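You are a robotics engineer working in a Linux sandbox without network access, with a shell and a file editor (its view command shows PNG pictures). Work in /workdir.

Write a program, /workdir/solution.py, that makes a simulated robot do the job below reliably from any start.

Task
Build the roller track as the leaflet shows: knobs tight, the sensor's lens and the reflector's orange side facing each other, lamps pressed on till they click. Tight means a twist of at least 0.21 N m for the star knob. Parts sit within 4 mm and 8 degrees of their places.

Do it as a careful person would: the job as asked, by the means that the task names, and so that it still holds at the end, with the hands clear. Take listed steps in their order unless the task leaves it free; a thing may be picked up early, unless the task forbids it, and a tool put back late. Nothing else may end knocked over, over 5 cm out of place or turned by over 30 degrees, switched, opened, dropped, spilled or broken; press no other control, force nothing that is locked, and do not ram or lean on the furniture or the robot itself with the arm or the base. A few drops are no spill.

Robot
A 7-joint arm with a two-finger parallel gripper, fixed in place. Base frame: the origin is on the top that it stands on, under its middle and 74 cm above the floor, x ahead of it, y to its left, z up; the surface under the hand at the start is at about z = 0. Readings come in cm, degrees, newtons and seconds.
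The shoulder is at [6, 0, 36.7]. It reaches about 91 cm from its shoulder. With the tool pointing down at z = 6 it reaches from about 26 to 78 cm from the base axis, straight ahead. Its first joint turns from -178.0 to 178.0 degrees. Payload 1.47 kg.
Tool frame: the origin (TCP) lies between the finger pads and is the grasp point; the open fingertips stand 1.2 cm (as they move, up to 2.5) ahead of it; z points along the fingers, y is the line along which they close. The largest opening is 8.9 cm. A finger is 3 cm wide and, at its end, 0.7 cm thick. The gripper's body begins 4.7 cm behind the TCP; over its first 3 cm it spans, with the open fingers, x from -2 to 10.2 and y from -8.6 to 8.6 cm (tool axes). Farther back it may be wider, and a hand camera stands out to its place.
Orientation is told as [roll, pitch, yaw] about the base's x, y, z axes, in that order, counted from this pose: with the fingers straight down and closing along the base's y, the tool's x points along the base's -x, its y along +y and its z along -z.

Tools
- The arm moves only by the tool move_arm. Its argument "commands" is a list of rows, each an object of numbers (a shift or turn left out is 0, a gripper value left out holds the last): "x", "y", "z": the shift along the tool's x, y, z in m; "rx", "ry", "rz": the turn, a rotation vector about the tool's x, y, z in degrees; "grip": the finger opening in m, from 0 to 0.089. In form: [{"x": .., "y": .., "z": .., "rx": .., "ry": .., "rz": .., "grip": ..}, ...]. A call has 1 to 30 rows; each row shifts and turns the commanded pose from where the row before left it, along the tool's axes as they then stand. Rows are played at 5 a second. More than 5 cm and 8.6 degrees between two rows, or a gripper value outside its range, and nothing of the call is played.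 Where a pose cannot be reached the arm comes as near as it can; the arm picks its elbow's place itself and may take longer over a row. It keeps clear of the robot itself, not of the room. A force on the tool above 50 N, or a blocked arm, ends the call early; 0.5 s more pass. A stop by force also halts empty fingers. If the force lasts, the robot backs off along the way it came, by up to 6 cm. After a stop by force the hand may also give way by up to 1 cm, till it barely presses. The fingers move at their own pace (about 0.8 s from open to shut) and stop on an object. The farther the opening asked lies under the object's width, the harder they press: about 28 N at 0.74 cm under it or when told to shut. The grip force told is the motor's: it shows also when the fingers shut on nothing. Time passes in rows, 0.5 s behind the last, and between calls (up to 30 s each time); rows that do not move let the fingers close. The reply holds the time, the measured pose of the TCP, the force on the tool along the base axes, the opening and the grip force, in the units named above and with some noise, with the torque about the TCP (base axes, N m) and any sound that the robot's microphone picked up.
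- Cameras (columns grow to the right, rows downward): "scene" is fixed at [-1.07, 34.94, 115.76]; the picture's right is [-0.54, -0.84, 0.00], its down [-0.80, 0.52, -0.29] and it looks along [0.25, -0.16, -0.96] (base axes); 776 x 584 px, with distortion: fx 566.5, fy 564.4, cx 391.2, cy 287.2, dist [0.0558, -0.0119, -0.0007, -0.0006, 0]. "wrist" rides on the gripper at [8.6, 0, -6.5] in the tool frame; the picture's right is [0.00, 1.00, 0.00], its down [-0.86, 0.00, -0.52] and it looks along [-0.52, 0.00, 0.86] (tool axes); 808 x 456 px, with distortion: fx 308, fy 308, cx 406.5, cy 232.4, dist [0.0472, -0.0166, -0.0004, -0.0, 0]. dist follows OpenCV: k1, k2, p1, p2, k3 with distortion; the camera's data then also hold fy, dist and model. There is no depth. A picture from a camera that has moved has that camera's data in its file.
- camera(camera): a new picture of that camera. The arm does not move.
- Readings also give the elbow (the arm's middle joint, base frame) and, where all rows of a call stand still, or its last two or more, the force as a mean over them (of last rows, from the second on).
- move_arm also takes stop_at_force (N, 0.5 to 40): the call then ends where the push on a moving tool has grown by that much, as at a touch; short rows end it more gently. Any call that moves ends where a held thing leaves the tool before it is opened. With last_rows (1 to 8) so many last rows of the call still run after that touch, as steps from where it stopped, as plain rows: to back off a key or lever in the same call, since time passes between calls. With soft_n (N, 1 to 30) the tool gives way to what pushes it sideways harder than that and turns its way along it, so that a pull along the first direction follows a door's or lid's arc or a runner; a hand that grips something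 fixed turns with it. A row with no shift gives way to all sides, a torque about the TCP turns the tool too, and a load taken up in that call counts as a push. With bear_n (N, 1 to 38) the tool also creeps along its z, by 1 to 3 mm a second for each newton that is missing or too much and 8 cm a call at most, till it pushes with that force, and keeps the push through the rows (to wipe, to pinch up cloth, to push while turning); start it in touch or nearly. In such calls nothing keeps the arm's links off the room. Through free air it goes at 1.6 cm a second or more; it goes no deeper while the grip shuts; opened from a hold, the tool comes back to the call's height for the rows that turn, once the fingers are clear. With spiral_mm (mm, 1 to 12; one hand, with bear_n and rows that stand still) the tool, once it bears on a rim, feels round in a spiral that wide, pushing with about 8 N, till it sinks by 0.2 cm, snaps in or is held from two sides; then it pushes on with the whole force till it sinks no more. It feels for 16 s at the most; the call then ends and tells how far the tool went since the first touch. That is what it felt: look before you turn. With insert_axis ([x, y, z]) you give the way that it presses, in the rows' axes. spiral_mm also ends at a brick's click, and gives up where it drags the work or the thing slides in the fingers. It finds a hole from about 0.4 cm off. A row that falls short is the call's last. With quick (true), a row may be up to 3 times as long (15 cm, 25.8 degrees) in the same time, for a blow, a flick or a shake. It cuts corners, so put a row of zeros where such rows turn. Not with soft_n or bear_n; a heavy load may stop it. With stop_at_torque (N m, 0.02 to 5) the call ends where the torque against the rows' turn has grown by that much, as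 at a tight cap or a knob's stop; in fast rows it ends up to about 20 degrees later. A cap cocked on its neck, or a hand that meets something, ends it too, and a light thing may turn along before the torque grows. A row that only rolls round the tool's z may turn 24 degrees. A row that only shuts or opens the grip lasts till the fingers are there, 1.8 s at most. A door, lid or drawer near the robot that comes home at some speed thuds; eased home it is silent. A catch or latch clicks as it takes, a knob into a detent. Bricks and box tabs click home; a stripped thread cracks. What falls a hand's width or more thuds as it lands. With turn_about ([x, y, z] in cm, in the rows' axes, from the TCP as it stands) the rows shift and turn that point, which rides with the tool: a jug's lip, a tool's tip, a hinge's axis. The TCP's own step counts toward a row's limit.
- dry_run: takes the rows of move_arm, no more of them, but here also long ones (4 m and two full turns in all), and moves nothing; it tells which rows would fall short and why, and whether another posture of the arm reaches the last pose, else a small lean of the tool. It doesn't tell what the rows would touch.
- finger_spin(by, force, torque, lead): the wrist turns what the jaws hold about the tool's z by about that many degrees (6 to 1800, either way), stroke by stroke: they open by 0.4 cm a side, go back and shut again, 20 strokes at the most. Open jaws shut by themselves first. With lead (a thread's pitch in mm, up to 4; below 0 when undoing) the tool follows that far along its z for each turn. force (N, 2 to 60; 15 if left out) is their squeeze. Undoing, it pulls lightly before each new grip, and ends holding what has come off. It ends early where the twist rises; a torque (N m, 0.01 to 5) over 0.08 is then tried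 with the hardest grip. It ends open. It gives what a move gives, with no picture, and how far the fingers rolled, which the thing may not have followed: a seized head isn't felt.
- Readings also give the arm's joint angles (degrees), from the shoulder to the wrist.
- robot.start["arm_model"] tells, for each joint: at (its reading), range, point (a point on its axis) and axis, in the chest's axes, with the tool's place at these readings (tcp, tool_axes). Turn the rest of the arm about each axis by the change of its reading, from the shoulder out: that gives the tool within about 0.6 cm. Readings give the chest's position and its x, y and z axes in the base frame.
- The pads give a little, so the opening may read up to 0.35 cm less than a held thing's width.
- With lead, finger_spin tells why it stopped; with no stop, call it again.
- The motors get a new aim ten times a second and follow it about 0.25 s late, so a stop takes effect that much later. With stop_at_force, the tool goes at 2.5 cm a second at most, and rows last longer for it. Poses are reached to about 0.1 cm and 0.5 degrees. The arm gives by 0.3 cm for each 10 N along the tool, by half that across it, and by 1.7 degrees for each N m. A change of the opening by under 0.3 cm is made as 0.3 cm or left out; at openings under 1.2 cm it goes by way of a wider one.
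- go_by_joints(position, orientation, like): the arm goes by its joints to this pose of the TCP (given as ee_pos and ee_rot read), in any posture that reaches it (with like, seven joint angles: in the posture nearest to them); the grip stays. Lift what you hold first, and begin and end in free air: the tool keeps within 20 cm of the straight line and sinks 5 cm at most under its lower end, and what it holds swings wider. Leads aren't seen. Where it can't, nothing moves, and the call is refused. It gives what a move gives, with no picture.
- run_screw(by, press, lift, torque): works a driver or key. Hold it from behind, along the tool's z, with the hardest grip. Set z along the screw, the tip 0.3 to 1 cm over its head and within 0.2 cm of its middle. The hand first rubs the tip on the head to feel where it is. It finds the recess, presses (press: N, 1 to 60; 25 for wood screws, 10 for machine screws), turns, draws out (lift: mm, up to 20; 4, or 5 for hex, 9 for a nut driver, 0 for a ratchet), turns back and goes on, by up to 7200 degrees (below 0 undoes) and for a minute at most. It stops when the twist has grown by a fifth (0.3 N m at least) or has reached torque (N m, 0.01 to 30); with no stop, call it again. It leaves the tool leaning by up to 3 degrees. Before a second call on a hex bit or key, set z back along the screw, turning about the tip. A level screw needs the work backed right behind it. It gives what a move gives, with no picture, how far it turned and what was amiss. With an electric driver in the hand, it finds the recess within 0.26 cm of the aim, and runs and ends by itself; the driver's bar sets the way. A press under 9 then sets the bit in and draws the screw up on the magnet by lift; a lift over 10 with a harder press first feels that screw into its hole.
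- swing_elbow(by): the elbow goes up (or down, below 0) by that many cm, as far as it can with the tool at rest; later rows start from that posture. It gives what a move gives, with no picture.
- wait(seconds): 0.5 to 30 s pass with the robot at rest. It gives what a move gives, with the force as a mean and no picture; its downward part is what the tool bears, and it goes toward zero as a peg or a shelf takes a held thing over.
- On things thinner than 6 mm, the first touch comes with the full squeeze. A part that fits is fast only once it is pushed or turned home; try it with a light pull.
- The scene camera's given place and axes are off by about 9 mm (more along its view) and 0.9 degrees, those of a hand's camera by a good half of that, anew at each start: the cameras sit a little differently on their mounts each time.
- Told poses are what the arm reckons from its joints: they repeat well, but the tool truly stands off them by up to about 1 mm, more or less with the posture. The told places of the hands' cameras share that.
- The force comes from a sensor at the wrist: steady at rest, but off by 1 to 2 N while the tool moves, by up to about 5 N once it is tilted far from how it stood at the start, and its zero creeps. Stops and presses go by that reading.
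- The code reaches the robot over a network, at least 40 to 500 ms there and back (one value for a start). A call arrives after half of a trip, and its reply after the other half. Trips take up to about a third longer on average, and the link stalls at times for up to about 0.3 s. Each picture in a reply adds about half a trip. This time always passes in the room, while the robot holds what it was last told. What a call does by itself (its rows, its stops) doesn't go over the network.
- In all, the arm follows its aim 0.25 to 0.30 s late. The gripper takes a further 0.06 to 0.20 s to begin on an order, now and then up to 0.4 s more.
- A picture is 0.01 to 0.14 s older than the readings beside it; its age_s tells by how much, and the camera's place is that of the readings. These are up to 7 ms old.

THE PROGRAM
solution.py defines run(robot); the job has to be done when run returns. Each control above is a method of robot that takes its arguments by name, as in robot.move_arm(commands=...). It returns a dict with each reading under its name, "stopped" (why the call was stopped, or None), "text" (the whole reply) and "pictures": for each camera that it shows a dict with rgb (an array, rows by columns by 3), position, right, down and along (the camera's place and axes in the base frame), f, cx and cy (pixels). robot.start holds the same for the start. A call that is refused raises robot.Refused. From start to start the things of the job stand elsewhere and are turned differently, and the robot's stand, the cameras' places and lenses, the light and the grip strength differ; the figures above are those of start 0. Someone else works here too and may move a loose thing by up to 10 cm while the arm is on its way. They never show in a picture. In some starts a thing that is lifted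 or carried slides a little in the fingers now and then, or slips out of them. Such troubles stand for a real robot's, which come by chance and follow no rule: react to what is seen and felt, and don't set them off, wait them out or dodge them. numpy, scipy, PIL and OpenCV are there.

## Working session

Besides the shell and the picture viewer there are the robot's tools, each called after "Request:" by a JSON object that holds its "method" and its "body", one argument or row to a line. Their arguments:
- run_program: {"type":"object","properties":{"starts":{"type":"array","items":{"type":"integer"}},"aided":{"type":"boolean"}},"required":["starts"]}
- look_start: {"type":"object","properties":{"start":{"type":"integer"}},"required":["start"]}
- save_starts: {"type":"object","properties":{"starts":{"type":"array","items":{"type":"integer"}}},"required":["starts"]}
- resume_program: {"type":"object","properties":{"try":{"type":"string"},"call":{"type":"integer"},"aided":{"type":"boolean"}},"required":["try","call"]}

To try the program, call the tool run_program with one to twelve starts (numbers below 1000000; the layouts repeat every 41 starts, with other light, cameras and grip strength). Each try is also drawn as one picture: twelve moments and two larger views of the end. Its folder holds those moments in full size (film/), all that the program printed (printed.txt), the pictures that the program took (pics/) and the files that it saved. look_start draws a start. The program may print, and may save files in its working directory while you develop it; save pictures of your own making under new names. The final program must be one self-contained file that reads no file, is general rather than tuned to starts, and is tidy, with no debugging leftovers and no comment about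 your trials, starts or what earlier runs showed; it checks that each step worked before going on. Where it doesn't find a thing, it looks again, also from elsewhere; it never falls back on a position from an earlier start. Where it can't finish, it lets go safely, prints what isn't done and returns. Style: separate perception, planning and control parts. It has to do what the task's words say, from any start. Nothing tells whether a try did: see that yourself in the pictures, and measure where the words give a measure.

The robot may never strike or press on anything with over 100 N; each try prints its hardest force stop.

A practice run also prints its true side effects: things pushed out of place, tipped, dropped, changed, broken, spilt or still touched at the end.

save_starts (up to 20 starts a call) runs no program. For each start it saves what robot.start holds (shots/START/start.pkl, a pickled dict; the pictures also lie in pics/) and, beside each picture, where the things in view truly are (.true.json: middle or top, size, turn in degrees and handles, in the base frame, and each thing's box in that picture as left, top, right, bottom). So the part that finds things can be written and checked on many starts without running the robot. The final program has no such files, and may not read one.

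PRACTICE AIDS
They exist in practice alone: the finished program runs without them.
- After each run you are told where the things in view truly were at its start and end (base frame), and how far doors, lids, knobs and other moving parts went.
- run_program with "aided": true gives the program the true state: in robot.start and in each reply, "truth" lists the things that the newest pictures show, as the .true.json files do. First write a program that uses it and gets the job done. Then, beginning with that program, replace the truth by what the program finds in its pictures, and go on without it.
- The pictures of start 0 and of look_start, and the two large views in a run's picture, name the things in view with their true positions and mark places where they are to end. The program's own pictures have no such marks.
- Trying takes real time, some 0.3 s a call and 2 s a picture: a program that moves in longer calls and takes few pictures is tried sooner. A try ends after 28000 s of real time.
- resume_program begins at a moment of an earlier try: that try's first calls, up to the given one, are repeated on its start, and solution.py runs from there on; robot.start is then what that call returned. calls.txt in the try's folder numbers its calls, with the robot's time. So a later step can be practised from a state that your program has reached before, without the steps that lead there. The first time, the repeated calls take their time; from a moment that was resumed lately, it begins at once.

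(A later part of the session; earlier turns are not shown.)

```bash
cd /workdir && cat src/f_scene.py src/i_grips.py
```

```text
# ======================================================================================
# Perception: what is known to be where
# ======================================================================================

RESTING = stiffness_of((1, 1, 0.06), (1, 1, 10))


class Part:
    def __init__(self, kind, place, score):
        self.kind, self.pose, self.score = kind, place, score
        self.step = None
        self.front_known = kind.mark is None
        self.verified = self.doubted = self.trusted = self.clear = False

    def solid(self):
        return self.kind.shape.at(self.pose)

    def middle(self):
        return apply(self.pose, self.kind.middle)


def facing(kind, place, views):
    """The pose turned about the stem so that the mark is where the views show it, and whether they leave no doubt."""
    front = (kind.paints == kind.mark) & (kind.normals[:, 0] > 0.9)
    options = [place @ turned(2, turn) for turn in range(0, 360, 90 if kind is SENSOR else 180)]
    votes = np.zeros(len(options))
    for (i, option), view in itertools.product(enumerate(options), views):
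        points = apply(option, kind.points[front])
        weight, like = view.testimony(points, kind.mark)
        votes[i] += np.mean(weight * ramp(unit(view.eye - points) @ option[:3, 0], 0.1, 0.5) * (like - 0.35))
    second, first = np.sort(votes)[-2:]
    return options[votes.argmax()], first - second > 0.15


def misfit(step, place, frame):
    """How far (cm, degrees) a part's pose is from its place in the track."""
    kind, goal = step.kind, frame @ step.place
    far = length(apply(place, kind.middle) - apply(goal, kind.middle))
    if kind.round:
        turn = angle_between(place[:3, 2], goal[:3, 2])
        return far, min(turn, 180 - turn) if kind.bar else turn
    return far, min(apart(place, goal @ turn)[1] for turn in kind.alike)


def sits(step, place, frame):
    far, turn = misfit(step, place, frame)
    return far < 0.35 and turn < 6


class Scene:
    """The frame, the furniture and the parts, as the pictures have shown them."""

    def __init__(self, frame):
        self.frame = frame
        self.backdrop = self.furniture = FRAME.at(frame) + PEDESTAL
        self.rack = None
        self.parts = []
        self.blanks = []

    def solid(self, *without):
        return union([self.furniture] + [part.solid() for part in self.parts if part not in without])

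    def obstacles(self, *without):
        return self.solid(*without) + WALL.at(self.frame)

    def loose(self, kind=None):
        return [part for part in self.parts if part.step is None and kind in (None, part.kind)]

    def fitted(self, step):
        return next((part for part in self.parts if part.step is step), None)

    def missing(self, kind):
        return kind.count - sum(part.kind is kind for part in self.parts)

    def prepare(self, views, *without):
        fitted = [part.solid() for part in self.parts if part.step and part not in without]
        for view in views:
            view.learn_backdrop(union([self.backdrop] + fitted))

    def find_furniture(self, views):
        self.backdrop = union([FRAME.at(self.frame), PEDESTAL, LEAFLET.at(find_leaflet(self.frame, views))])
        self.prepare(views)
        plot = Plot(self.frame, *(BENCH - 2))
        wood = plot.evidence(views, WOOD, 1.0)
        laden = ndimage.grey_closing(np.maximum(wood, plot.evidence(views, ORANGE, 1.8)), 9)
        self.rack = find_holder(RACK, 18, 9.45, laden, plot, views, self.backdrop, END_STOP)
        wood *= RACK.at(self.rack).distance(plot.points(0.5)) > 2
        board = find_holder(BOARD, 15, 5.5, wood, plot, views, self.backdrop)
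        self.furniture = union([self.backdrop, RACK.at(self.rack), BOARD.at(board)])

    def search(self, views, forgotten, spot=None, guesses=resting_guesses):
        """Drops some parts, then looks for all that are missing: closely about a spot, or on the whole bench."""
        self.parts = [part for part in self.parts if part not in forgotten]
        self.prepare(views)
        plot = Plot(self.frame, *(BENCH - 2)) if spot is None else Plot(pose(spot * (1, 1, 0)), 30, 30)

        def credible(kind, place, score):
            """A spot that was found blank once needs strong evidence; if it keeps coming up, it is believed."""
            middle = apply(place, kind.middle)
            blanks = sum(other is kind and length(blank - middle) < 3 for other, blank in self.blanks)
            return score > (DOUBTFUL if blanks > 1 else SURE if blanks else DOUBTFUL if spot is None else LIKELY)

        for kind in filter(self.missing, KINDS):
            hints = [part.pose for part in forgotten if part.kind is kind] + rack_places(kind, self.rack)
            hints += [self.frame @ step.place for step in STEPS if step.kind is kind]
            for place, score in find_parts(kind, self.missing(kind), plot, views, self.solid(), hints, guesses, credible):
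                part = self.made_out(Part(kind, place, score), views)
                part.verified = (part.score > SURE and part.front_known) or (spot is not None and length(part.middle() - spot) < 15)
                part.trusted = any(old.kind is kind and length(old.middle() - part.middle()) < 0.4
                                   for old in forgotten if old.doubted)
                self.parts.append(part)

    def displaced(self, views):
        """The fitted parts that close and clear views do not show in their places; a tight knob stays where it is."""
        found = []
        for part in (part for part in self.parts if part.step and part.step.fixing != 'screwed'):
            good = [view for view in views if length(view.eye - part.middle()) < 31 and self.exposure(part, view) > 0.65]
            if len(good) > 2:
                self.prepare(good, part)
                (_, there), (place, nearby) = (judged(part.kind, part.pose, good, self.solid(part), stiffness, (4, 3, 2))
                                               for stiffness in (stiffness_of(0.05, 0.3), loose(part.kind, part.pose)))
                if nearby < 0.28 or (there < 0.6 * nearby and not sits(part.step, place, self.frame)):
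                    found.append(part)
        return found

    def made_out(self, part, views):
        """Settles which way a newly found part faces."""
        if part.kind.mark is not None:
            place, part.front_known = facing(part.kind, part.pose, views)
            part.pose, part.score = judged(part.kind, place, nearest_views(views, part.middle(), 5), self.solid(part),
                                           RESTING, (3, 2, 2))
        return part

    def exposure(self, part, view):
        """The share of a part's near side that a view can show."""
        points = apply(part.pose, part.kind.points)
        points = points[((view.eye - points) * (part.kind.normals @ part.pose[:3, :3].T)).sum(1) > 0][::2]
        depth = (self.solid(part) + view.fingers()).cast(view.eye, unit(points - view.eye))[0]
        return np.mean(view.shows(view.project(points)) & (depth > length(points - view.eye) - 0.3))

    def refitted(self, part, view):
        """A resting part's pose and score by one close view."""
        fits = [judged(part.kind, part.pose, [view], self.solid(part), RESTING, reaches)
                for reaches in ((4, 3, 2, 2), (12, 8, 5, 3, 2, 2))]
        return fits[0] if fits[0][1] > fits[1][1] - 0.05 else fits[1]

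    def strays(self, view, target):
        """The loose parts about a target that a view does not show where they were."""
        near = [part for part in self.loose() if part is not target and not part.trusted
                and part.solid().distance(target.middle()[None], 20)[0] < 16 and self.exposure(part, view) > 0.6]
        return [part for part in near if self.refitted(part, view)[1] < 0.2]

    def held_pose(self, part, grip, view):
        """Where a view shows the part in the fingers: the tool's pose in the part's axes, and a score.

        The end stop is seen edge on, so it is taken to have swung only if that is plain to see.
        """
        start, axes = view.tool @ inverse(grip.tool), view.tool[:3, :3]
        fits = [fit(part.kind.shape, start, [view], self.solid(part), stiffness_of((0.6, 0.04, 0.4), (0.7, swing, 0.7), axes),
                    reaches, 4.0, grip.point)
                for swing, reaches in ((0.4 if part.kind is END_STOP else 8, (5, 3, 2, 2)), (8, (28, 18, 12, 8, 5, 3, 2, 2)))]
        place, score = fits[0] if fits[0][1] > fits[1][1] - 0.05 else fits[1]
        return inverse(place) @ view.tool, score

    def frame_near(self, step, views, held):
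        """The frame's pose as close views have it about a step's place; this takes out the arm's own error."""
        others = union([part.solid() for part in self.parts if part.step] + [held])
        place, score = fit(FRAME, self.frame, views, others, stiffness_of((0.15, 0.15, 0.05), (0.1, 0.1, 0.15)),
                           (5, 3, 2, 2), 4.0, step.place[:3, 3])
        return place if score > 0.2 else self.frame


# ======================================================================================
# Planning: grips, and the stations where parts are taken and left
# ======================================================================================

Grip = collections.namedtuple('Grip', 'tool point width cost')
Station = collections.namedtuple('Station', 'cost place tool opening empty loaded empty_joints loaded_joints')
Move = collections.namedtuple('Move', 'part grip pick drop step')
Prod = collections.namedtuple('Prod', 'tool cost run_up longest on_top')
Shove = collections.namedtuple('Shove', 'part pick place on_top')

HOVER = 9.0
LEAST_GAP, AMPLE_GAP = 0.05, 0.45
SLIGHT_TILTS, ALL_TILTS = (0, -12, 12, -25, 25, -40, 40), range(-180, 180, 10)
# Where on the pads the pinched point may lie (the tool's x and z), and the cost of that.
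PAD_SPOTS = [(0, 1.0, 0), (0, 1.75, 0.3), (-0.8, 1.75, 0.7), (0.8, 1.75, 0.7), (-1.2, 2.15, 3), (1.2, 2.15, 3)]
PALM_CORNERS = np.array([(x, y, z) for y in (-1, 1) for x, y, z in
                         ((10.9, 1.4 * y, -6.3), (10.9, 1.4 * y, -10), (2.8, 5.2 * y, -4.7), (-2, 5.2 * y, -4.7))])


def pinches(kind):
    """Where a part can be pinched: point, closing line, way of the fingers, width and cost."""
    if kind in (STEEL_ROLLER, BRAKE_ROLLER):
        return [((0, 0, at), X, Y, 2.5, 0) for at in (0, -2, 2, -4, 4, -5.5, 5.5, -6.5, 6.5)]
    if kind is END_STOP:
        return [((0, at, height), X, -Z, 0.4, cost) for at in (0, -2.5, 2.5) for height, cost in ((0.5, 0), (2.2, 1))]
    if kind is RAIL:
        return [((2.1, at, height), X, -Z, 0.3, cost) for at in (0, -3, 3, -5.5, 5.5, -8, 8, -11, 11)
                for height, cost in ((1.4, 0), (1.8, 1.5))]
    if kind is KNOB:
        return [((0, 0, 3.25), X, -Z, 3.0, 0), ((0, 0, 1.1), X, -Z, 1.62, 1.5), ((0, 0, 1.93), Z, X, 3.87, 4)]
    if kind in (SENSOR, REFLECTOR):
        return [(((kind.middle @ line) * line + 6.5 * Z), line, -Z, kind.size @ line, cost)
                for line, cost in ((Y, 0), (X, 0.5))] + [((0, 0, 3.2), line, -Z, 0.96, 3) for line in (X, Y)]
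    return [((0, 0, 2.2), X, -Z, 3.7, 0)]


@functools.lru_cache(maxsize=None)
def grips(kind):
    """All ways to hold a kind of part. A rail is best held off its middle, where the camera sees a hole."""
    found = []
    for (point, line, way, width, cost), side, tilt, (x, z, spot_cost) in itertools.product(
            pinches(kind), (1, -1), SLIGHT_TILTS if kind.bar else ALL_TILTS, PAD_SPOTS):
        if kind.round and not kind.bar and (tilt if line is Z else side < 0):
            continue
        axes = np.c_[np.cross(side * line, way), side * line, way] @ spin(1, tilt)
        tool = pose(point - axes @ (x, 0, z), axes)
        hand = np.r_[finger_skin(round(width + 0.15, 1), 0.5), PALM_SKIN]
        if kind.shape.distance(apply(tool, hand), 0.5).min() > 0:
            lever = (kind.middle - point) @ axes[:, 0] + (5.5 if kind is RAIL else 0)
            found.append(Grip(tool, np.array(point, float), width, cost + spot_cost + (lever / 2.8) ** 2 * bool(kind.bar)))
    return found


@functools.lru_cache(maxsize=None)
def hand_corners(width):
    """A few points of the hand, opened to go about a width, for a first quick test of the room."""
    opening = round(max(width + 0.75, 1.4), 1)
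    return np.r_[finger_shapes(opening)[:6].skin(1.7)[0], PALM_CORNERS]


@functools.lru_cache(maxsize=None)
def upper_hand(width):
    """Points of the knuckles and the palm, which the arm keeps well off its own pedestal."""
    return np.r_[finger_shapes(round(width + 1.8, 1))[6:].skin(1.2)[0], PALM_SKIN]


def track_before(kind):
    """What will have been fitted by the time that the last part of a kind is due."""
    last = max(i for i, step in enumerate(STEPS) if step.kind is kind)
    return union([step.kind.shape.at(step.place) for step in STEPS[:last]])


def suits(grip, step):
    """Whether a grip can do a step's fixing: turning and pressing need the tool on the part's axis."""
    if step.fixing == 'laid':
        return True
    return np.hypot(*grip.tool[:2, 3]) < 0.05 and (step.fixing == 'clicked' or grip.tool[2, 3] > 4.8)


def ways_out(kind, place, room):
    """Ways to lift a part clear, as lists of motions: straight up, else first a little up and aside."""
    points = apply(place, kind.points)
    slack = min(room.gaps(points).min(), 0) - 0.12
    up = [pose(height * Z) for height in np.arange(0.3, HOVER, 0.5)]
    if room.swept(up, points).min() > slack:
        return [[np.eye(4), pose(HOVER * Z)]]
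    hub, extent, chance = pose(apply(place, kind.middle)), kind.size.max(), np.random.default_rng(0)
    sidesteps = np.c_[chance.normal(0, 1, (4000, 2)) * chance.choice((1.5, 4, 0.4 * extent), (4000, 1)),
                      chance.choice((0, 0, 8, 30), 4000) * chance.normal(0, 1, 4000), chance.choice((0.4, 1, 1.7, 2.4), 4000)]
    sidesteps = sidesteps[np.argsort(length(sidesteps * (1, 1, extent / 110, 1)))]
    found = []
    for batch in np.split(sidesteps, 40):
        ends = np.array([hub @ flat_pose(*sidestep) @ inverse(hub) for sidestep in batch])
        for height in (0, 2, 4, 1, 3, 5, 7):
            ends = ends[room.swept(pose(height * Z) @ ends, points, 0.5) > 0.3] if len(ends) else ends
        for end in ends:
            way = [np.eye(4), pose(end[2, 3] * Z), end, shifted(end, HOVER * Z)]
            poses = [step @ inverse(hub) for step in along([motion @ hub for motion in way], 0.4)]
            if all(apart(end @ hub, other[2] @ hub)[0] > 1.5 for other in found) and room.swept(poses, points, 0.5).min() > slack:
                found.append(way)
        if len(found) >= 5:
            break
    return found[:5]


def fingertips(axes):
    """Points of the shut fingers' ends, turned to some axes, and the middle of the lowest ones' underside."""
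    tips = finger_skin(0.0, 0.5) @ axes.T
    lowest = tips[:, 2].min()
    return tips[tips[:, 2] < lowest + 2.5], np.r_[tips[tips[:, 2] < lowest + 0.6, :2].mean(0), lowest]
< truncated lines 285-324 >
..._SKIN, 3.0)[0] > 2.5 and posture(tool)[1] < 5


class Site:
    """One end of a move: the poses that the part may have there, and the room about them."""

    def __init__(self, kind, places, costs, obstacles, failures, ways=None, lean=62):
        self.kind, self.room, self.failures, self.lean = kind, Room(obstacles), failures, lean
        self.places = (np.array(places)[:, None] @ kind.alike).reshape(-1, 4, 4)
        self.costs = np.repeat(costs, len(kind.alike))
        self.ways = [[np.eye(4), pose(HOVER * Z)]] if ways is None else ways

    def prospects(self, grip):
        """A lower bound on the cost of each pose with a grip; endless where the hand would meet the bench."""
        tools = self.places @ grip.tool
        lean, roll = np.degrees([np.arccos(np.clip(-tools[:, 2, 2], -1, 1)), np.arcsin(np.clip(tools[:, 2, 1], -1, 1))])
        tips = [(x, y * (grip.width / 2 + 0.65), hand_tip(grip.width)) for x in (-1.55, 1.55) for y in (-1, 1)]
        above = [(tools[:, 2, :3] @ np.transpose(points)).min(1) + tools[:, 2, 3] for points in (tips, PALM_CORNERS)]
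        costs = self.costs + (lean / 22) ** 2 + (roll / 20) ** 2 + 0.5 * (1 - (tools[:, :2, 0] * unit(tools[:, :2, 3])).sum(1))
        return np.where((lean < self.lean) & (above[0] > 0.1) & (above[1] > 0.8), costs + self.shunned(tools), np.inf)

    def shunned(self, tools):
        """The added cost of poses like those at which something has failed; the fingers may have changed sides."""
        costs = 0.0
        for failure in self.failures:
            agree = (tools[..., :3, :3] * failure[:3, :3]).sum(-2)
            costs += 5 * ramp(length(tools[..., :3, 3] - failure[:3, 3]), 4.5, 1.0) * (np.abs(agree).min(-1) > 0.96)
        return costs

    def best_station(self, grip, bound=np.inf, near=None):
        prospects, best = self.prospects(grip), None
        order = np.argsort(prospects)[:70]
        order = order[prospects[order] + 1.0 < bound]
        if len(order):
            order = order[self.room.swept(self.places[order] @ grip.tool, hand_corners(grip.width), 0.5) > LEAST_GAP]
        for i in order:
            if not prospects[i] + 1.0 < bound:
                break
            station = self.station(self.places[i], grip, prospects[i], bound, near)
            if station:
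                best, bound = station, station.cost
        return best

    def any_station(self):
        """Some place and way to take the part here, or None."""
        options = sorted(grips(self.kind), key=lambda grip: grip.cost + self.prospects(grip).min()) if self.ways else []
        return next(filter(None, map(self.best_station, options)), None)

    def station(self, place, grip, cost, bound=np.inf, near=None):
        tool = place @ grip.tool
        if self.room.hand_gap([tool], grip.width) < LEAST_GAP:
            return None
        cost += 8 * ramp(PEDESTAL.distance(apply(tool, upper_hand(grip.width)), 3.0).min(), 2.2, -0.5)
        options = [(joints, effort / 3) for joints, effort in easy_postures(tool, near) if cost + effort / 3 < bound]
        if not options:
            return None
        gap, opening, empty = self.empty_way(place, tool, grip.width)
        ways = ([motion @ tool for motion in way] for way in self.ways if gap > LEAST_GAP)
        loaded = next((way for way in ways if self.room.hand_gap(along(way), grip.width) > LEAST_GAP), None)
        cost += (max(AMPLE_GAP - gap, 0) / 0.17) ** 2
        for joints, effort in options:
            if loaded and cost + effort < bound:
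                passed = [slide(joints, way[1:]) for way in (empty, loaded)]
                if all(postures_ is not None and self.room.limb_gaps(postures_).min() > 1 for postures_ in passed):
                    return Station(cost + effort, place, tool, opening, empty, loaded, passed[0][-1], passed[1][-1])
        return None

    def empty_way(self, place, tool, width):
        """The roomiest way for the open hand away from a part: its least gap, the opening and the poses."""
        room, back = Room(self.room.obstacles + self.kind.shape.at(place)), -tool[:3, 2]
        ways = [[back * HOVER]] if back[2] > 0.999 else [[back * HOVER], [Z * HOVER], [back * 3.5, back * 3.5 + Z * 7]]
        best = (-np.inf, None, None)
        for opening in sorted({max(width + spare, 1.4) for spare in (1.8, 1.2, 0.75)}, reverse=True) if width else [0.0]:
            there = min(room.hand_gap([tool], opening), AMPLE_GAP)
            for way in ways:
                if there > max(best[0], LEAST_GAP) + 0.02:
                    path = [tool] + [shifted(tool, by) for by in way]
                    if room.hand_gap(path[-1:], opening) < 0.95:
                        path.append(shifted(path[-1], 5 * Z))
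                    gap = min(room.hand_gap(along(path), opening), AMPLE_GAP)
                    best = (gap, opening, path) if gap > best[0] else best
        return best


class Planner:
    """Chooses the next move toward a step: the fitting itself, a regrip on the bench, or making room."""

    def __init__(self, scene):
        self.scene = scene
        self.failures = []

    def source(self, part, *without, extra=None):
        obstacles = self.scene.obstacles(part, *without)
        obstacles = obstacles if extra is None else obstacles + extra
        return Site(part.kind, [part.pose], [0.0], obstacles, self.failures, ways_out(part.kind, part.pose, Room(obstacles)))

    def destination(self, part, step, *without):
        return Site(step.kind, [self.scene.frame @ step.place], [0.0], self.scene.obstacles(part, *without), self.failures,
                    lean=step.lean)

    def parking(self, part, rests):
        """A site on the bare bench, in easy reach and well away from other things; the end stop has its rack."""
        kind, frame = part.kind, self.scene.frame
        obstacles, plot = self.scene.obstacles(part), Plot(frame, *BENCH)
        if kind is END_STOP:
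            slot, = rack_places(kind, self.scene.rack)
            return Site(kind, [slot], [0.0 if apart(slot, part.pose)[0] > 1 else np.inf], obstacles, self.failures)
        cells = plot.cells[::2, ::2]
        taken = (obstacles + TRACK.at(frame)).distance(apply(frame, cells[:, :, None] + np.outer((0.5, 7.0), Z)), 0.8) < 0.7
        free = np.minimum(ndimage.distance_transform_edt(~taken.any(2)), 2 * (BENCH - np.abs(cells[..., :2])).min(2) - 3)
        turns = np.array([turned(2, yaw) @ rest for rest in rests
                          for yaw in range(0, 360, 360 if kind.round and abs(rest[2, 2]) > 0.9 else 30)])
        places = np.repeat(turns[None], cells[::3, ::3, 0].size, 0)
        places[..., :3, 3] += cells[::3, ::3].reshape(-1, 1, 3)
        places = places.reshape(-1, 4, 4)
        points = places[:, None, :3, 3] + kind.points[::len(kind.points) // 24] @ np.swapaxes(places[:, :3, :3], 1, 2)
        free = ndimage.map_coordinates(free, np.moveaxis(points[..., :2] + BENCH, -1, 0), order=1).min(1)
        places = frame @ places
        costs = ((length(places[:, :2, 3]) - 48) / 11) ** 2 + length(places[:, :3, 3] - part.middle()) / 25
        costs = np.where(free > 2.5, costs + (np.maximum(9 - free, 0) / 2.5) ** 2, np.inf)
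        best = np.argsort(costs)[:600]
        if not kind.bar and abs(rests[0][2, 2]) < 0.1:
            best = itertools.compress(best, (can_be_righted(kind, place, Room(obstacles)) for place in places[best]))
        best = list(itertools.islice(best, 10 if len(turns) == 1 else 70))
        return Site(kind, places[best], costs[best] - costs[best].min(initial=99), obstacles, self.failures)

    def transfer(self, part, source, target, step=None):
        """The cheapest move of a part between two sites, or None."""
        options = [(grip, source.prospects(grip).min()) for grip in grips(part.kind) if step is None or suits(grip, step)]
        options = [(grip, here, target.prospects(grip).min()) for grip, here in options if here < np.inf and source.ways]
        best, bound = None, np.inf
        for grip, here, there in sorted(options, key=lambda option: option[0].cost + option[1] + option[2]):
            if not grip.cost + here + there + 2.0 < bound:
                break
            pick = source.best_station(grip, bound - grip.cost - there)
            drop = pick and target.best_station(grip, bound - grip.cost - pick.cost)
            if drop:
                best, bound = Move(part, grip, pick, drop, step), grip.cost + pick.cost + drop.cost
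        if best and abs(best.pick.loaded_joints[4] - best.drop.loaded_joints[4]) > 100:
            alike = source.best_station(best.grip, best.pick.cost + 3, best.drop.loaded_joints)
            best = best._replace(pick=alike or best.pick)
        return best

    def put_aside(self, part, source=None):
        """A move of a part to the bare bench: upright if it can be, else on its side, else as it is."""
        source, rests = source or self.source(part), part.kind.rests
        choices = [rests[:1]] if part.kind.bar else [rests[:1], rests[1:-1], rests[-1:]]
        return next(filter(None, (self.transfer(part, source, self.parking(part, choice)) for choice in choices)), None)

    def next_move(self, step):
        scene, goal = self.scene, apply(self.scene.frame, step.place[:3, 3])
        parts = sorted(scene.loose(step.kind), key=lambda part: length(part.middle() - goal) - 10 * part.score
                       - 100 * (not step.kind.bar and part.pose[2, 2] > 0.9))
        sources = {}
        for part in parts:
            sources[part] = self.source(part)
            move = self.transfer(part, sources[part], self.destination(part, step), step)
            if move:
                return move
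        moves = itertools.chain((self.put_aside(part, sources[part]) for part in parts),
                                (self.make_room(part) for part in parts))
        return next(filter(None, moves), None)

    def make_room(self, part):
        """A move toward a part that cannot be picked: a neighbour is taken away, or the part is pushed."""
        points = apply(part.pose, part.kind.points)
        gaps = {other: other.solid().distance(points, 12.0).min() for other in self.scene.loose()
                if other is not part and other.kind is not END_STOP}
        near = sorted((other for other in gaps if gaps[other] < 11), key=gaps.get)
        hemmed = near and self.source(part, *near).any_station()
        decisive = (other for other in near if hemmed and self.source(part, other).any_station())
        moves = itertools.chain(map(self.put_aside, decisive), map(self.shove, [part]), map(self.put_aside, near))
        return next(filter(None, moves), None)

    def shove(self, part):
        """A push with the shut fingers to where a part can be picked, else to where it has most room; or None."""
        kind, obstacles = part.kind, self.scene.obstacles(part)
        room, points = Room(obstacles), apply(part.pose, kind.points)
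        slack = min(room.gaps(points).min(), 0) - 0.45
        lengthwise = heading(part.pose[:3, kind.size.argmax()])
        options = []
        for turn in (0, -8, 8, 90, 172, 180, 188, 270) if kind.bar else range(0, 360, 30):
            way = spin(2, lengthwise + turn) @ X
            gaps = room.swept([pose(far * way) for far in np.arange(0.5, 10.1, 0.5)], points)
            free = 0.5 * np.append(gaps > slack, False).argmin()
            prods = [*prods_from_behind(part, way), *prods_from_above(part, way)] if free >= 1.5 else []
            prods = sorted((prod for prod in prods if room.hand_gap([prod.tool], 0.0) > LEAST_GAP), key=lambda prod: prod.cost)
            for far in {min(far, free) for far in (3, 6, 10)}:
                pushes = filter(None, (self.push(part, obstacles, way, far, prod) for prod in prods))
                move = min(itertools.islice(pushes, 4), key=lambda push: push.pick.cost, default=None)
                if move:
                    spare = obstacles.distance(apply(move.place, kind.points[::5]) + 4 * Z, 6.0).mean()
                    options.append((move.pick.cost / 4 + far / 10 - spare, move))
        moves = [move for _, move in sorted(options, key=lambda option: option[0])]
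        return next((move for move in moves[:10] if self.source(Part(kind, move.place, 0), part).any_station()),
                    moves[0] if moves else None)

    def push(self, part, obstacles, way, far, prod):
        """The shove that moves a part so far with the fingers held in a given way, if the hand can make it."""
        end = pose(min(far + prod.run_up, prod.longest) * way)
        back = shifted(end, 0.8 * (Z if prod.on_top else -way))
        site = Site(part.kind, [part.pose], [0.0], obstacles, self.failures, [[np.eye(4), end, back, shifted(back, HOVER * Z)]])
        grip = Grip(inverse(part.pose) @ prod.tool, None, 0.0, prod.cost)
        station = site.station(part.pose, grip, prod.cost + site.shunned(prod.tool))
        return station and Shove(part, station, shifted(part.pose, far * way), prod.on_top)

    def in_the_way(self, part):
        """Whether the growing track would cover a loose part or shut it in."""
        track, points = track_before(part.kind).at(self.scene.frame), apply(part.pose, part.kind.points)
        local = np.abs(apply(inverse(self.scene.frame), points)[:, :2])
        if (local < (9.0, 20.5)).all(1).mean() > 0.2 or TRACK.at(self.scene.frame).distance(points).min() < 0.3:
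            return True
        return (local < (19.0, 26.0)).all(1).any() and not self.source(part, *self.scene.loose(), extra=track).any_station()

    def clearing_move(self, step):
        """A move that frees the frame of a loose part, if one is needed and can be made; at best it does the step."""
        for part in self.scene.loose():
            if not part.clear and self.in_the_way(part):
                source = self.source(part)
                fitting = part.kind is step.kind and self.transfer(part, source, self.destination(part, step), step)
                move = fitting or self.put_aside(part, source) or self.make_room(part)
                if move:
                    return move
            part.clear = True
        return None

    def regrip(self, part, step):
        """A move that takes a part where it sits in the track, to fix it there."""
        site = Site(part.kind, [part.pose], [0.0], self.scene.obstacles(part), self.failures, [[np.eye(4)] * 2], step.lean)
        return self.transfer(part, site, site, step)

    def set_down(self, part, grip):
        """A move that puts a held part on the bare bench, or None. The grip may be a little off the known ones."""
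        known = min(grips(part.kind), key=lambda other: np.dot(apart(other.tool, grip.tool), (1, 0.1)))
        sites = (self.parking(part, [rest]) for rest in part.kind.rests)
        drop = next(filter(None, (site.best_station(grip) or site.best_station(known) for site in sites)), None)
        return drop and Move(part, grip, None, drop, None)
```

```bash
cd /workdir && cat src/k_arm.py src/m_job.py
```

```text
# ======================================================================================
# Control: the arm, its fingers and its camera
# ======================================================================================

class Setback(Exception):
    """Something did not go as planned; the job looks again at a spot or the parts in doubt, and goes on from there."""

    def __init__(self, what, doubtful=(), spot=None):
        super().__init__(what)
        self.doubtful, self.spot = list(doubtful), doubtful[0].middle() if doubtful else spot


class Arm:
    def __init__(self, robot):
        self.robot = robot
        self.camera = Camera()
        self.latched = False
        self.take(robot.start)
        self.seat = inverse(self.tool) @ View(self.picture(), self.camera).told

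    def take(self, reply, aim=None):
        """Keeps a reply's readings. Rows count from the commanded pose, which aim keeps track of."""
        self.reply = reply
        self.tool = pose(reply['ee_pos'], Rotation.from_euler('xyz', reply['ee_rot'], degrees=True).as_matrix() @ DOWN)
        self.joints = np.array(reply['joint angles'], float)
        self.force = np.array(reply['wrist_force'], float)
        self.opening = reply['width']
        self.stopped = reply['stopped']
        for sound in re.findall('snap|click|pop', ' '.join(re.findall(r'heard:.*', reply['text']))):
            self.latched = sound != 'pop'
        far, turn = (np.inf, np.inf) if aim is None or self.stopped else apart(aim, self.tool)
        self.aim = nudged(aim, 0.4 * difference(aim, self.tool)) if far < 0.3 and turn < 1.2 else self.tool

    def rows(self, poses):
        rows = []
        for before, after in zip([self.aim] + poses, poses):
            step = inverse(before) @ after
            values = np.r_[step[:3, 3] / 100, Rotation.from_matrix(step[:3, :3]).as_rotvec(degrees=True)]
            rows.append(dict(zip(('x', 'y', 'z', 'rx', 'ry', 'rz'), values.tolist())))
        return rows

    def follow(self, path, pace=4.5, **options):
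        """Moves straight from pose to pose, pace cm a row at most; tells whether it arrived."""
        poses = []
        for before, after in zip([self.aim] + path, path):
            poses += between(before, after, pace, 8.0)
        for first in range(0, len(poses), 30):
            batch = poses[first:first + 30]
            far, turn = apart(self.aim, batch[0])
            if far > 4.95 or turn > 8.5:
                return False
            self.take(self.robot.move_arm(commands=self.rows(batch), **options), batch[-1])
            if self.stopped:
                return False
        far, turn = apart(self.tool, path[-1])
        return far < 0.5 and turn < 2.5

    def jump(self, tool, joints):
        """Goes by the joints to a pose; tells whether it arrived."""
        angles = Rotation.from_matrix(tool[:3, :3] @ DOWN).as_euler('xyz', degrees=True)
        try:
            self.take(self.robot.go_by_joints(position=tool[:3, 3].tolist(), orientation=angles.tolist(),
                                              like=joints.tolist()), tool)
        except self.robot.Refused:
            return False
        return not self.stopped and apart(self.tool, tool)[0] < 1.0

    def grip(self, opening):
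        self.take(self.robot.move_arm(commands=[{'grip': float(np.clip(opening, 0, WIDE)) / 100}]), self.aim)

    def picture(self):
        return self.robot.camera(camera='wrist')['pictures']['wrist']

    def look(self):
        view = View(self.picture(), self.camera, opening=self.opening)
        view.tool = view.told @ inverse(self.seat)
        return view

    def feel(self, spiral):
        """Bears down lightly and feels round for the way in."""
        down = (-self.aim[2, :3]).tolist()
        self.take(self.robot.move_arm(commands=[{}, {}], bear_n=10, spiral_mm=spiral, insert_axis=down))

    def push(self, force):
        """Pushes along the fingers with a force, giving way to the sides."""
        self.take(self.robot.move_arm(commands=[{}] * 10, bear_n=force, soft_n=3))

    def screw(self, by, torque, lead):
        """Turns what the fingers hold; tells whether the torque was reached."""
        self.take(self.robot.finger_spin(by=by, force=20, torque=torque, lead=lead))
        return 'rose to the torque' in self.reply['text']


# ======================================================================================
# Control: looking, taking, fitting
# ======================================================================================

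UNSEEN = union([box((-45, 45), (-70, 70), (0, 14), PLAIN), box((24, 60), (-90, 90), (0, 28), PLAIN), WALL])


class Worker:
    """Carries out looks and moves, and checks each of them."""

    def __init__(self, robot):
        self.arm = Arm(robot)
        self.scene = self.planner = None
        self.held = self.grip = None
        self.way_out = []
        self.fixed = set()

    def travel(self, goal, obstacles=None):
        """Goes to a posture on a free route, with whatever the hand holds."""
        arm = self.arm
        room = Room(self.scene.obstacles(self.held) if obstacles is None else obstacles)
        load = apply(inverse(self.grip.tool), self.held.kind.points[::3]) if self.held else NO_POINTS
        shunned = []
        for attempt in range(5):
            corners = room.route(arm.joints, goal, arm.opening, load, shunned)
            if corners is None:
                break
            bend = (2.5 if self.held else 6.0) / (1 + attempt)
            stops = [stop for a, b in zip([arm.joints] + corners, corners) for stop in hops(a, b, bend)]
            missed = next((stop for stop in stops if not self.hop(stop, room, load)), None)
            if missed is None:
                return
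            shunned.append((arm.joints + missed) / 2)
        raise Setback('the arm did not get through')

    def travel_to(self, station, joints):
        """Goes to where the work at a station begins; a station that is not reached is shunned from then on."""
        try:
            self.travel(joints)
        except Setback:
            if not self.has_lost_hold():
                self.planner.failures.append(station.tool)
            raise

    def hop(self, joints, room, load):
        """Goes to a posture by the joints, else by rows if these stay in free room; tells whether it arrived."""
        arm, tool = self.arm, tool_at(joints)
        arrived = arm.jump(tool, joints)
        self.check_hold()
        passed = None if arrived else slide(arm.joints, [tool])
        if passed is not None and np.abs(passed[-1] - joints).max() < 45 and room.leeway(passed, arm.opening, load)[0].min() > 1:
            arrived = arm.follow([tool], 2.0, stop_at_force=15)
            self.check_hold()
        return arrived

    def has_lost_hold(self):
        return self.held and self.arm.opening < 0.5 * self.grip.width

    def check_hold(self):
        if self.has_lost_hold():
            raise Setback(f'the {self.held.kind.name} slipped out of the fingers')

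    def views_from(self, postures_, obstacles=None):
        views = []
        self.arm.grip(WIDE)
        for joints in postures_:
            with contextlib.suppress(Setback):
                self.travel(joints, obstacles)
                views.append(self.arm.look())
        return views

    def survey_views(self, frame, turn=0):
        return self.views_from(survey_postures(frame, turn), UNSEEN.at(frame) + PEDESTAL)

    def views_of(self, spot, turn=0):
        room = Room(self.scene.obstacles())
        return self.views_from(viewing_postures(spot, self.arm.seat, room, self.arm.joints, turn))

    def get_bearings(self, start_pictures):
        """Finds the frame, learns how the hand's camera sits, and takes stock of the bench."""
        overhead = View(start_pictures['scene'], Camera())
        overhead.camera.balance([overhead.rgb])
        frame, score = spot_frame([overhead])
        frame = frame if score > 0.2 else flat_pose(35, 0, 0)
        for attempt in range(4):
            views = self.survey_views(frame, 7 * attempt)
            self.arm.camera.balance([view.rgb for view in views])
            rough, (frame, _) = frame, spot_frame(views)
            if apart(rough, frame)[1] < 15:
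                views += self.views_from(calibration_postures(frame), UNSEEN.at(frame) + PEDESTAL)
                frame, score = calibrate(frame, views, self.arm.camera)
                if score > 0.5:
                    self.scene = Scene(frame)
                    self.planner = Planner(self.scene)
                    return self.take_stock(views)
        raise Setback('the frame was not found')

    def take_stock(self, views):
        """Finds the furniture and all loose parts anew; looks closer at those that are in doubt."""
        scene = self.scene
        scene.find_furniture(views)
        scene.search(views, scene.loose())
        for _ in range(12):
            part = next((part for part in scene.loose() if not part.verified), None)
            if part is None:
                break
            self.look_again([part], part.middle(), older=views)
            if scene.missing(part.kind):
                scene.blanks.append((part.kind, part.middle()))
                scene.search(views, [])

    def look_again(self, parts, spot, older=(), turn=0):
        """Looks about a spot from several sides, to find some parts anew and any that are missing."""
        scene, views = self.scene, self.views_of(spot, turn)
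        parts = parts + scene.displaced(views)
        scene.search(views + list(older), parts, spot)
        if any(scene.missing(part.kind) for part in parts) and not older:
            scene.search(views, [], spot, tumbled_guesses)

    def withdraw(self):
        """Leads the hand out of a tight place on the way that was planned for that."""
        way, self.way_out = self.way_out, []
        if way:
            self.arm.follow(way, 0.8, stop_at_force=20 if self.held else 10)

    def approach(self, move):
        """Brings the open fingers about a part, checking by sight on the way; gives the correction to the plan."""
        arm, scene, part = self.arm, self.scene, move.part
        arm.grip(move.pick.opening)
        self.travel_to(move.pick, move.pick.empty_joints)
        planned, view = part.pose, arm.look()
        scene.prepare([view])
        part.pose, score = scene.refitted(part, view)
        far, turn = apart(planned @ pose(part.kind.middle), part.pose @ pose(part.kind.middle))
        strays = scene.strays(view, part)
        if not part.trusted and (score < 0.35 or far > 0.6 or turn > 8):
            part.pose, strays = planned, strays + [part]
        for stray in strays:
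            stray.doubted = True
        if strays:
            raise Setback(f'the {strays[0].kind.name} is not where it was', strays)
        correction = part.pose @ inverse(planned)
        way = [correction @ tool for tool in move.pick.empty]
        self.way_out = way[1:]
        if not arm.follow(way[::-1], 0.6, stop_at_force=10):
            self.planner.failures.append(move.pick.tool)
            raise Setback(f'the fingers did not get to the {part.kind.name}', [part])
        return correction

    def grasp(self, move):
        arm, part, grip = self.arm, move.part, move.grip
        correction = self.approach(move)
        arm.grip(0)
        if not grip.width - max(0.2, 0.15 * grip.width) < arm.opening < grip.width + 0.3:
            self.planner.failures.append(move.pick.tool)
            arm.grip(move.pick.opening)
            raise Setback(f'the fingers did not close on the {part.kind.name}', [part])
        self.held, self.grip = part, grip
        return correction

    def take(self, move):
        arm, correction = self.arm, self.grasp(move)
        lifted = arm.follow([correction @ tool for tool in move.pick.loaded[1:]], 0.6, stop_at_force=15)
        self.check_hold()
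        if not lifted:
            self.planner.failures.append(move.pick.tool)
            arm.follow([correction @ move.pick.tool], 0.3, stop_at_force=8)
            self.let_go(move.pick.opening)
            raise Setback(f'the {move.part.kind.name} is caught', [move.part])
        self.way_out = []

    def shove(self, move):
        """Pushes or drags a part along the bench with the shut fingers, and finds it anew."""
        arm, part, correction = self.arm, move.part, self.approach(move)
        start, end, *way_out = (correction @ tool for tool in move.pick.loaded)
        if move.on_top:
            arm.push(DRAG_PUSH)
        limits = dict(bear_n=DRAG_PUSH, soft_n=12) if move.on_top else dict(stop_at_force=9)
        arm.follow([shifted(arm.aim, end[:3, 3] - start[:3, 3])], 0.3, **limits)
        self.way_out = [shifted(tool, arm.aim[:3, 3] - end[:3, 3]) for tool in way_out]
        self.withdraw()
        before, part.pose = part.middle(), correction @ move.place
        self.look_again([part], part.middle())
        if any(length(other.middle() - before) < 1 for other in self.scene.loose(part.kind)):
            self.planner.failures += [move.pick.tool] * 3

    def let_go(self, opening):
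        part, self.held = self.held, None
        part.pose, part.doubted, part.trusted = self.arm.tool @ inverse(self.grip.tool), False, False
        self.arm.grip(opening)

    def sight(self):
        """Looks at the part in the fingers and corrects the grip; gives the view."""
        view = self.arm.look()
        tool, score = self.scene.held_pose(self.held, self.grip, view)
        if score > 0.2:
            point = apply(tool @ inverse(self.grip.tool), self.grip.point)
            self.grip = self.grip._replace(tool=tool, point=point)
        return view

    def line_up(self, move):
        """Brings the held part just over its place, correcting by sight; gives the tool's pose for that place."""
        arm, scene, step, views = self.arm, self.scene, move.step, []
        for height in (HOVER - 3, (step.entry if step else 0) + 1.0, None):
            views.append(self.sight())
            place = move.drop.place
            if step:
                held = self.held.kind.shape.at(arm.tool @ inverse(self.grip.tool))
                place = scene.frame_near(step, views[-1:], held) @ inverse(scene.frame) @ place
            tool = place @ self.grip.tool
            there = arm.follow([shifted(tool, Z * (height or (step.entry if step else 0) + 0.8))], 0.6, stop_at_force=10)
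            self.check_hold()
            if not there:
                self.planner.failures.append(move.drop.tool)
                raise Setback(f'the {self.held.kind.name} did not get to its place', spot=place[:3, 3])
        return tool

    def lower(self, tool):
        """Lowers the held part till it bears; gives how far it then is above its place."""
        self.arm.follow([shifted(tool, -0.5 * Z)], 0.15, stop_at_force=7)
        self.check_hold()
        return self.arm.tool[2, 3] - tool[2, 3]

    def fix(self, step, tool):
        """Lays, screws or clicks the held part into its place; tells whether it went in."""
        arm = self.arm
        arm.latched = False
        above = self.lower(tool)
        if step.fixing == 'screwed':
            if above > step.entry + 0.3:
                return False
            if any(arm.screw(1080, KNOB_TORQUE, KNOB_LEAD) for _ in range(4)):
                self.fixed.add(step)
            return True
        if above > 0.33:
            arm.feel(3 if step.fixing == 'clicked' else 4)
            self.check_hold()
        seated = arm.tool[2, 3] - tool[2, 3] < 0.33
        return self.click(step) if seated and step.fixing == 'clicked' else seated

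    def click(self, step):
        """Presses the held lamp home and listens for it. One that stays silent is eased off and pressed harder."""
        arm = self.arm
        for force in LAMP_PUSHES:
            arm.push(force)
            self.check_hold()
            if arm.latched:
                self.fixed.add(step)
                return True
            arm.push(2)
            arm.follow([shifted(arm.aim, 0.45 * Z)], 0.15)
        return False

    def deliver(self, move):
        """Carries the held part to the bench or into the track, lets go and checks by sight."""
        arm, step = self.arm, move.step
        self.travel_to(move.drop, move.drop.loaded_joints)
        for _ in range(3):
            self.way_out = move.drop.loaded[-1:]
            tool = self.line_up(move)
            if self.fix(step, tool) if step else self.lower(tool) < 0.6:
                return self.leave(move)
            self.way_out = [shifted(arm.aim, Z * (move.drop.loaded[-1][2, 3] - arm.aim[2, 3]))]
            self.withdraw()
            self.check_hold()
        self.planner.failures.append(move.drop.tool)
        raise Setback(f'the {move.part.kind.name} does not go in', spot=move.drop.place[:3, 3])

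    def leave(self, move):
        arm, scene, part, step = self.arm, self.scene, move.part, move.step
        self.let_go(move.drop.opening)
        self.way_out = [arm.aim @ inverse(move.drop.tool) @ tool for tool in move.drop.empty[1:]]
        self.withdraw()
        if step and step.fixing == 'clicked' and not arm.latched:
            self.fixed.discard(step)
        part.pose, view = move.drop.place, arm.look()
        scene.prepare([view])
        part.pose, score = scene.refitted(part, view)
        if score < 0.3 or (step and not self.is_done(step, part)):
            raise Setback(f'the {part.kind.name} does not sit as it should', [part])
        part.score, part.step, part.clear = max(score, SURE), step, True

    def is_done(self, step, part):
        return sits(step, part.pose, self.scene.frame) and (step.fixing == 'laid' or step in self.fixed)

    def set_down(self):
        """Gets rid of the held part: on the bare bench if it can be, else gently where the hand is."""
        part = self.held
        move = self.planner.set_down(part, self.grip)
        if move:
            with contextlib.suppress(Setback):
                return self.deliver(move)
        if self.held:
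            start = self.arm.aim
            self.arm.follow([shifted(start, -start[2, 3] * Z)], 0.3, stop_at_force=7)
            self.let_go(self.grip.width + 1.5)
            self.way_out = [shifted(self.arm.aim, HOVER * Z)]
        self.withdraw()
        raise Setback(f'the {part.kind.name} was left where the hand was', [part])


# ======================================================================================
# The job
# ======================================================================================

class Job:
    """Works through the leaflet; after a setback it looks again and goes on from what it sees."""

    def __init__(self, robot):
        self.worker = Worker(robot)
        self.start_pictures = robot.start['pictures']
        self.surveys = 0

    def open_steps(self):
        return [step for step in STEPS if not (self.worker.scene and self.worker.scene.fitted(step))]

    def survey(self):
        worker, self.surveys = self.worker, self.surveys + 1
        views = worker.survey_views(worker.scene.frame, (9, -6, 4, -10)[self.surveys % 4])
        worker.take_stock(views)
        worker.scene.search(views, [], None, tumbled_guesses)

    def advance(self, step):
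        """Makes one move toward a step."""
        worker, scene, planner = self.worker, self.worker.scene, self.worker.planner
        for part in scene.loose(step.kind):
            far, turn = misfit(step, part.pose, scene.frame)
            if worker.is_done(step, part):
                part.step = step
                return
            move = step.fixing != 'laid' and far < step.entry + 0.3 and turn < 8 and planner.regrip(part, step)
            if move:
                worker.grasp(move)
                worker.fix(step, worker.arm.aim)
                return worker.leave(move._replace(drop=move.drop._replace(place=scene.frame @ step.place)))
        move = planner.clearing_move(step) or planner.next_move(step)
        if move is None:
            return self.survey()
        if isinstance(move, Shove):
            return worker.shove(move)
        if not move.part.front_known:
            move.part.front_known = True
            return worker.look_again([move.part], move.part.middle(), turn=40)
        worker.take(move)
        worker.deliver(move)

    def recover(self, setback):
        worker, doubtful, spot = self.worker, setback.doubtful, setback.spot
        if worker.has_lost_hold():
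            doubtful, spot = [worker.held], worker.arm.tool[:3, 3] * (1, 1, 0) + 2 * Z
            worker.let_go(worker.grip.width + 1.5)
            worker.scene.parts.remove(doubtful[0])
        worker.withdraw()
        if worker.held:
            worker.set_down()
        if spot is not None:
            worker.look_again(doubtful, spot)
            if any(worker.scene.missing(part.kind) for part in doubtful):
                self.survey()

    def attempt(self, action, *arguments):
        """Runs an action, and recovers from it and from the recovery if need be."""
        for _ in range(4):
            try:
                return action(*arguments)
            except Setback as setback:
                print(f'Looking again: {setback}.')
                action, arguments = self.recover, (setback,)

    def build(self):
        self.worker.get_bearings(self.start_pictures)
        if any(map(self.worker.scene.missing, KINDS)):
            self.survey()
        tries = collections.Counter()
        while self.open_steps() and self.surveys < 8:
            step = self.open_steps()[0]
            tries[step] += 1
            if tries[step] > 20:
                break
            self.attempt(self.advance, step)
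            if not self.open_steps():
                self.attempt(self.worker.look_again, [], apply(self.worker.scene.frame, (0, 0, 6)))
            elif step.kind is END_STOP and self.worker.scene.fitted(step):
                self.attempt(self.worker.look_again, [], self.worker.scene.fitted(step).middle())

    def finish(self):
        """Leaves the hand empty and clear of the work, and tells what is not done."""
        worker = self.worker
        with contextlib.suppress(Setback):
            worker.withdraw()
            if worker.held:
                worker.set_down()
        if worker.scene:
            with contextlib.suppress(Setback):
                worker.travel(calibration_postures(shifted(worker.scene.frame, 8 * Z))[1])
        left = self.open_steps()
        print('Not done: ' + ', '.join(step.name for step in left) + '.' if left else 'The roller track is built.')


def run(robot):
    job = Job(robot)
    try:
        job.build()
    except (Setback, robot.Refused) as trouble:
        print(f'Stopped: {trouble}.')
    job.finish()
```

```bash
cd /workdir && cat v/o1 v/o2 | cut -c1-200 | tail -70; cat v/plan.py; ps aux | grep plan.py | head
```

```text
0 stee>5[6,2 c4 7s] 25 moves 25s
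2 star_park[31,60 c14] 26 moves 24s
4 guid_park[0,0 c2] star_park[41,10 c17] stee>1[2,2 c3 6s] star_park[31,60 c16] 26 moves 28s
6 SHOVE(star top=False c5.0 [  0. -10.] 85s) guid>l[0,0 c2 10s] star_park[0,0 c1 11s] 27 moves 121s
8 stee>1[2,2 c4 7s] guid>l[12,12 c10] gree_park[40,50 c9] red _park[40,50 c9] 25 moves 18s
10 star_park[41,30 c15] guid>l[12,12 c14 flip] 27 moves 20s
1 red _park[0,0 c2] guid>l[0,0 c8 flip] sens_park[41,50 c15 flip] 27 moves 15s
3 gree_park[50,40 c10] 25 moves 15s
5 sens_park[0,0 c1] 25 moves 21s
7 star_park[40,0 c15] stee>1[2,2 c4 7s] star_park[50,40 c14] 25 moves 19s
9 star_park[31,60 c15] 23 moves 14s
11 guid>l[0,0 c10 flip] 25 moves 30s
13  23 moves 17s
15 star_park[36,60 c21] stee>5[2,2 c5 8s] 23 moves 26s
17 stee>1[6,2 c4 8s] 24 moves 22s
19 brak_park[33,25 c17] sens_park[41,50 c12] 25 moves 21s
21 red _park[0,0 c0] brak>8[26,25 c9 flip] star_park[44,50 c15] gree_park[40,50 c11] 25 moves 21s
from dev import *
def lean(T): return int(round(angle_between(T[:3,2],-Z)))
def cost(m): return m.grip.cost+m.pick.cost+m.drop.cost
def show(m,t):
    if not isinstance(m,Move): return f'SHOVE({m.part.kind.name[:4]} top={m.on_top} c{m.pick.cost:.1f} {(m.place-m.part.pose)[:2,3].round()} {t:.0f}s)'
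    return f"{m.part.kind.name[:4]}{'>'+m.step.name[-1] if m.step else '_park'}[{lean(m.pick.tool)},{lean(m.drop.tool)} c{cost(m):.0f}{' side' if len(m.pick.loaded)>2 else ''}{' flip' if abs(m.pick.loaded_joints[4]-m.drop.loaded_joints[4])>110 else ''}{'' if t<6 else ' %.0fs'%t}]"
import signal
def _to(*a): raise TimeoutError
signal.signal(signal.SIGALRM,_to)
if __name__=='__main__':
  for n in sys.argv[1:]:
    sc=loadscene(n);pl=Planner(sc);t0=time.time();out=[];q=np.array([92.6,-41.9,-60.5,118.0,-35.7,86.4,-137.9]);moves=0
    def do(m,t):
        global q,moves
        s=show(m,time.time()-t);moves+=1
        if not isinstance(m,Move): out.append(s);m.part.pose=m.place;m.part.clear=False;return
        if Room(sc.obstacles()).route(q,m.pick.empty_joints,m.pick.opening) is None: s+='!NOROUTE1'
        if Room(sc.obstacles(m.part)).route(m.pick.loaded_joints,m.drop.loaded_joints,m.grip.width,apply(inverse(m.grip.tool),m.part.kind.points[::3])) is None: s+='!NOROUTE2';savescene(sc,f'{n}_nr');print(n,m.step and STEPS.index(m.step),m.pick.loaded_joints.round(),m.drop.loaded_joints.round(),m.pick.tool[:3,3],m.drop.tool[:3,3]);pickle.dump((m.pick.loaded_joints,m.drop.loaded_joints,m.grip.width,apply(inverse(m.grip.tool),m.part.kind.points[::3]),sc.obstacles(m.part).fields()),open(f'v/nr{n}.pkl','wb'))
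        if os.environ.get('V'): print('   ',s,m.part.middle(),m.drop.place[:3,3],m.drop.place[:3,2],m.grip.width)
        q=m.drop.empty_joints;m.part.pose=m.drop.place;m.part.step=m.step;m.part.clear=True
        if (not m.step and m.part.kind is not KNOB) or cost(m)>(8 if m.step else 14) or '!' in s or 's]' in s: out.append(s)
    stop=False
    for st in STEPS:
        if stop: break
        for k in range(7):
            t=time.time();signal.alarm(120)
            try: m=pl.clearing_move(st) or pl.next_move(st)
            except TimeoutError: m=None;stop=True
            signal.alarm(0)
            if not m: savescene(sc,f'{n}_{STEPS.index(st)}');out.append(f'**NONE {st.name} {STEPS.index(st)} {time.time()-t:.0f}s');break
            if k==1 and st.kind is not KNOB: savescene(sc,f'{n}_{STEPS.index(st)}')
            signal.alarm(20)
            try: do(m,t)
            except TimeoutError: out.append('SLOWROUTE '+show(m,0));stop=True;break
            signal.alarm(0)
            if sc.fitted(st): break
        else: out.append(f'**LOOP {st.name}')
    print(n,' '.join(out),f'{moves} moves {time.time()-t0:.0f}s',flush=True)
agent    18931  0.0  0.1   5392  4204 ?        S    07:34   0:00 bash v/all.sh v/plan.py
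agent    19046  0.0  0.0   4320  2636 ?        S    07:39   0:00 grep plan.py
```

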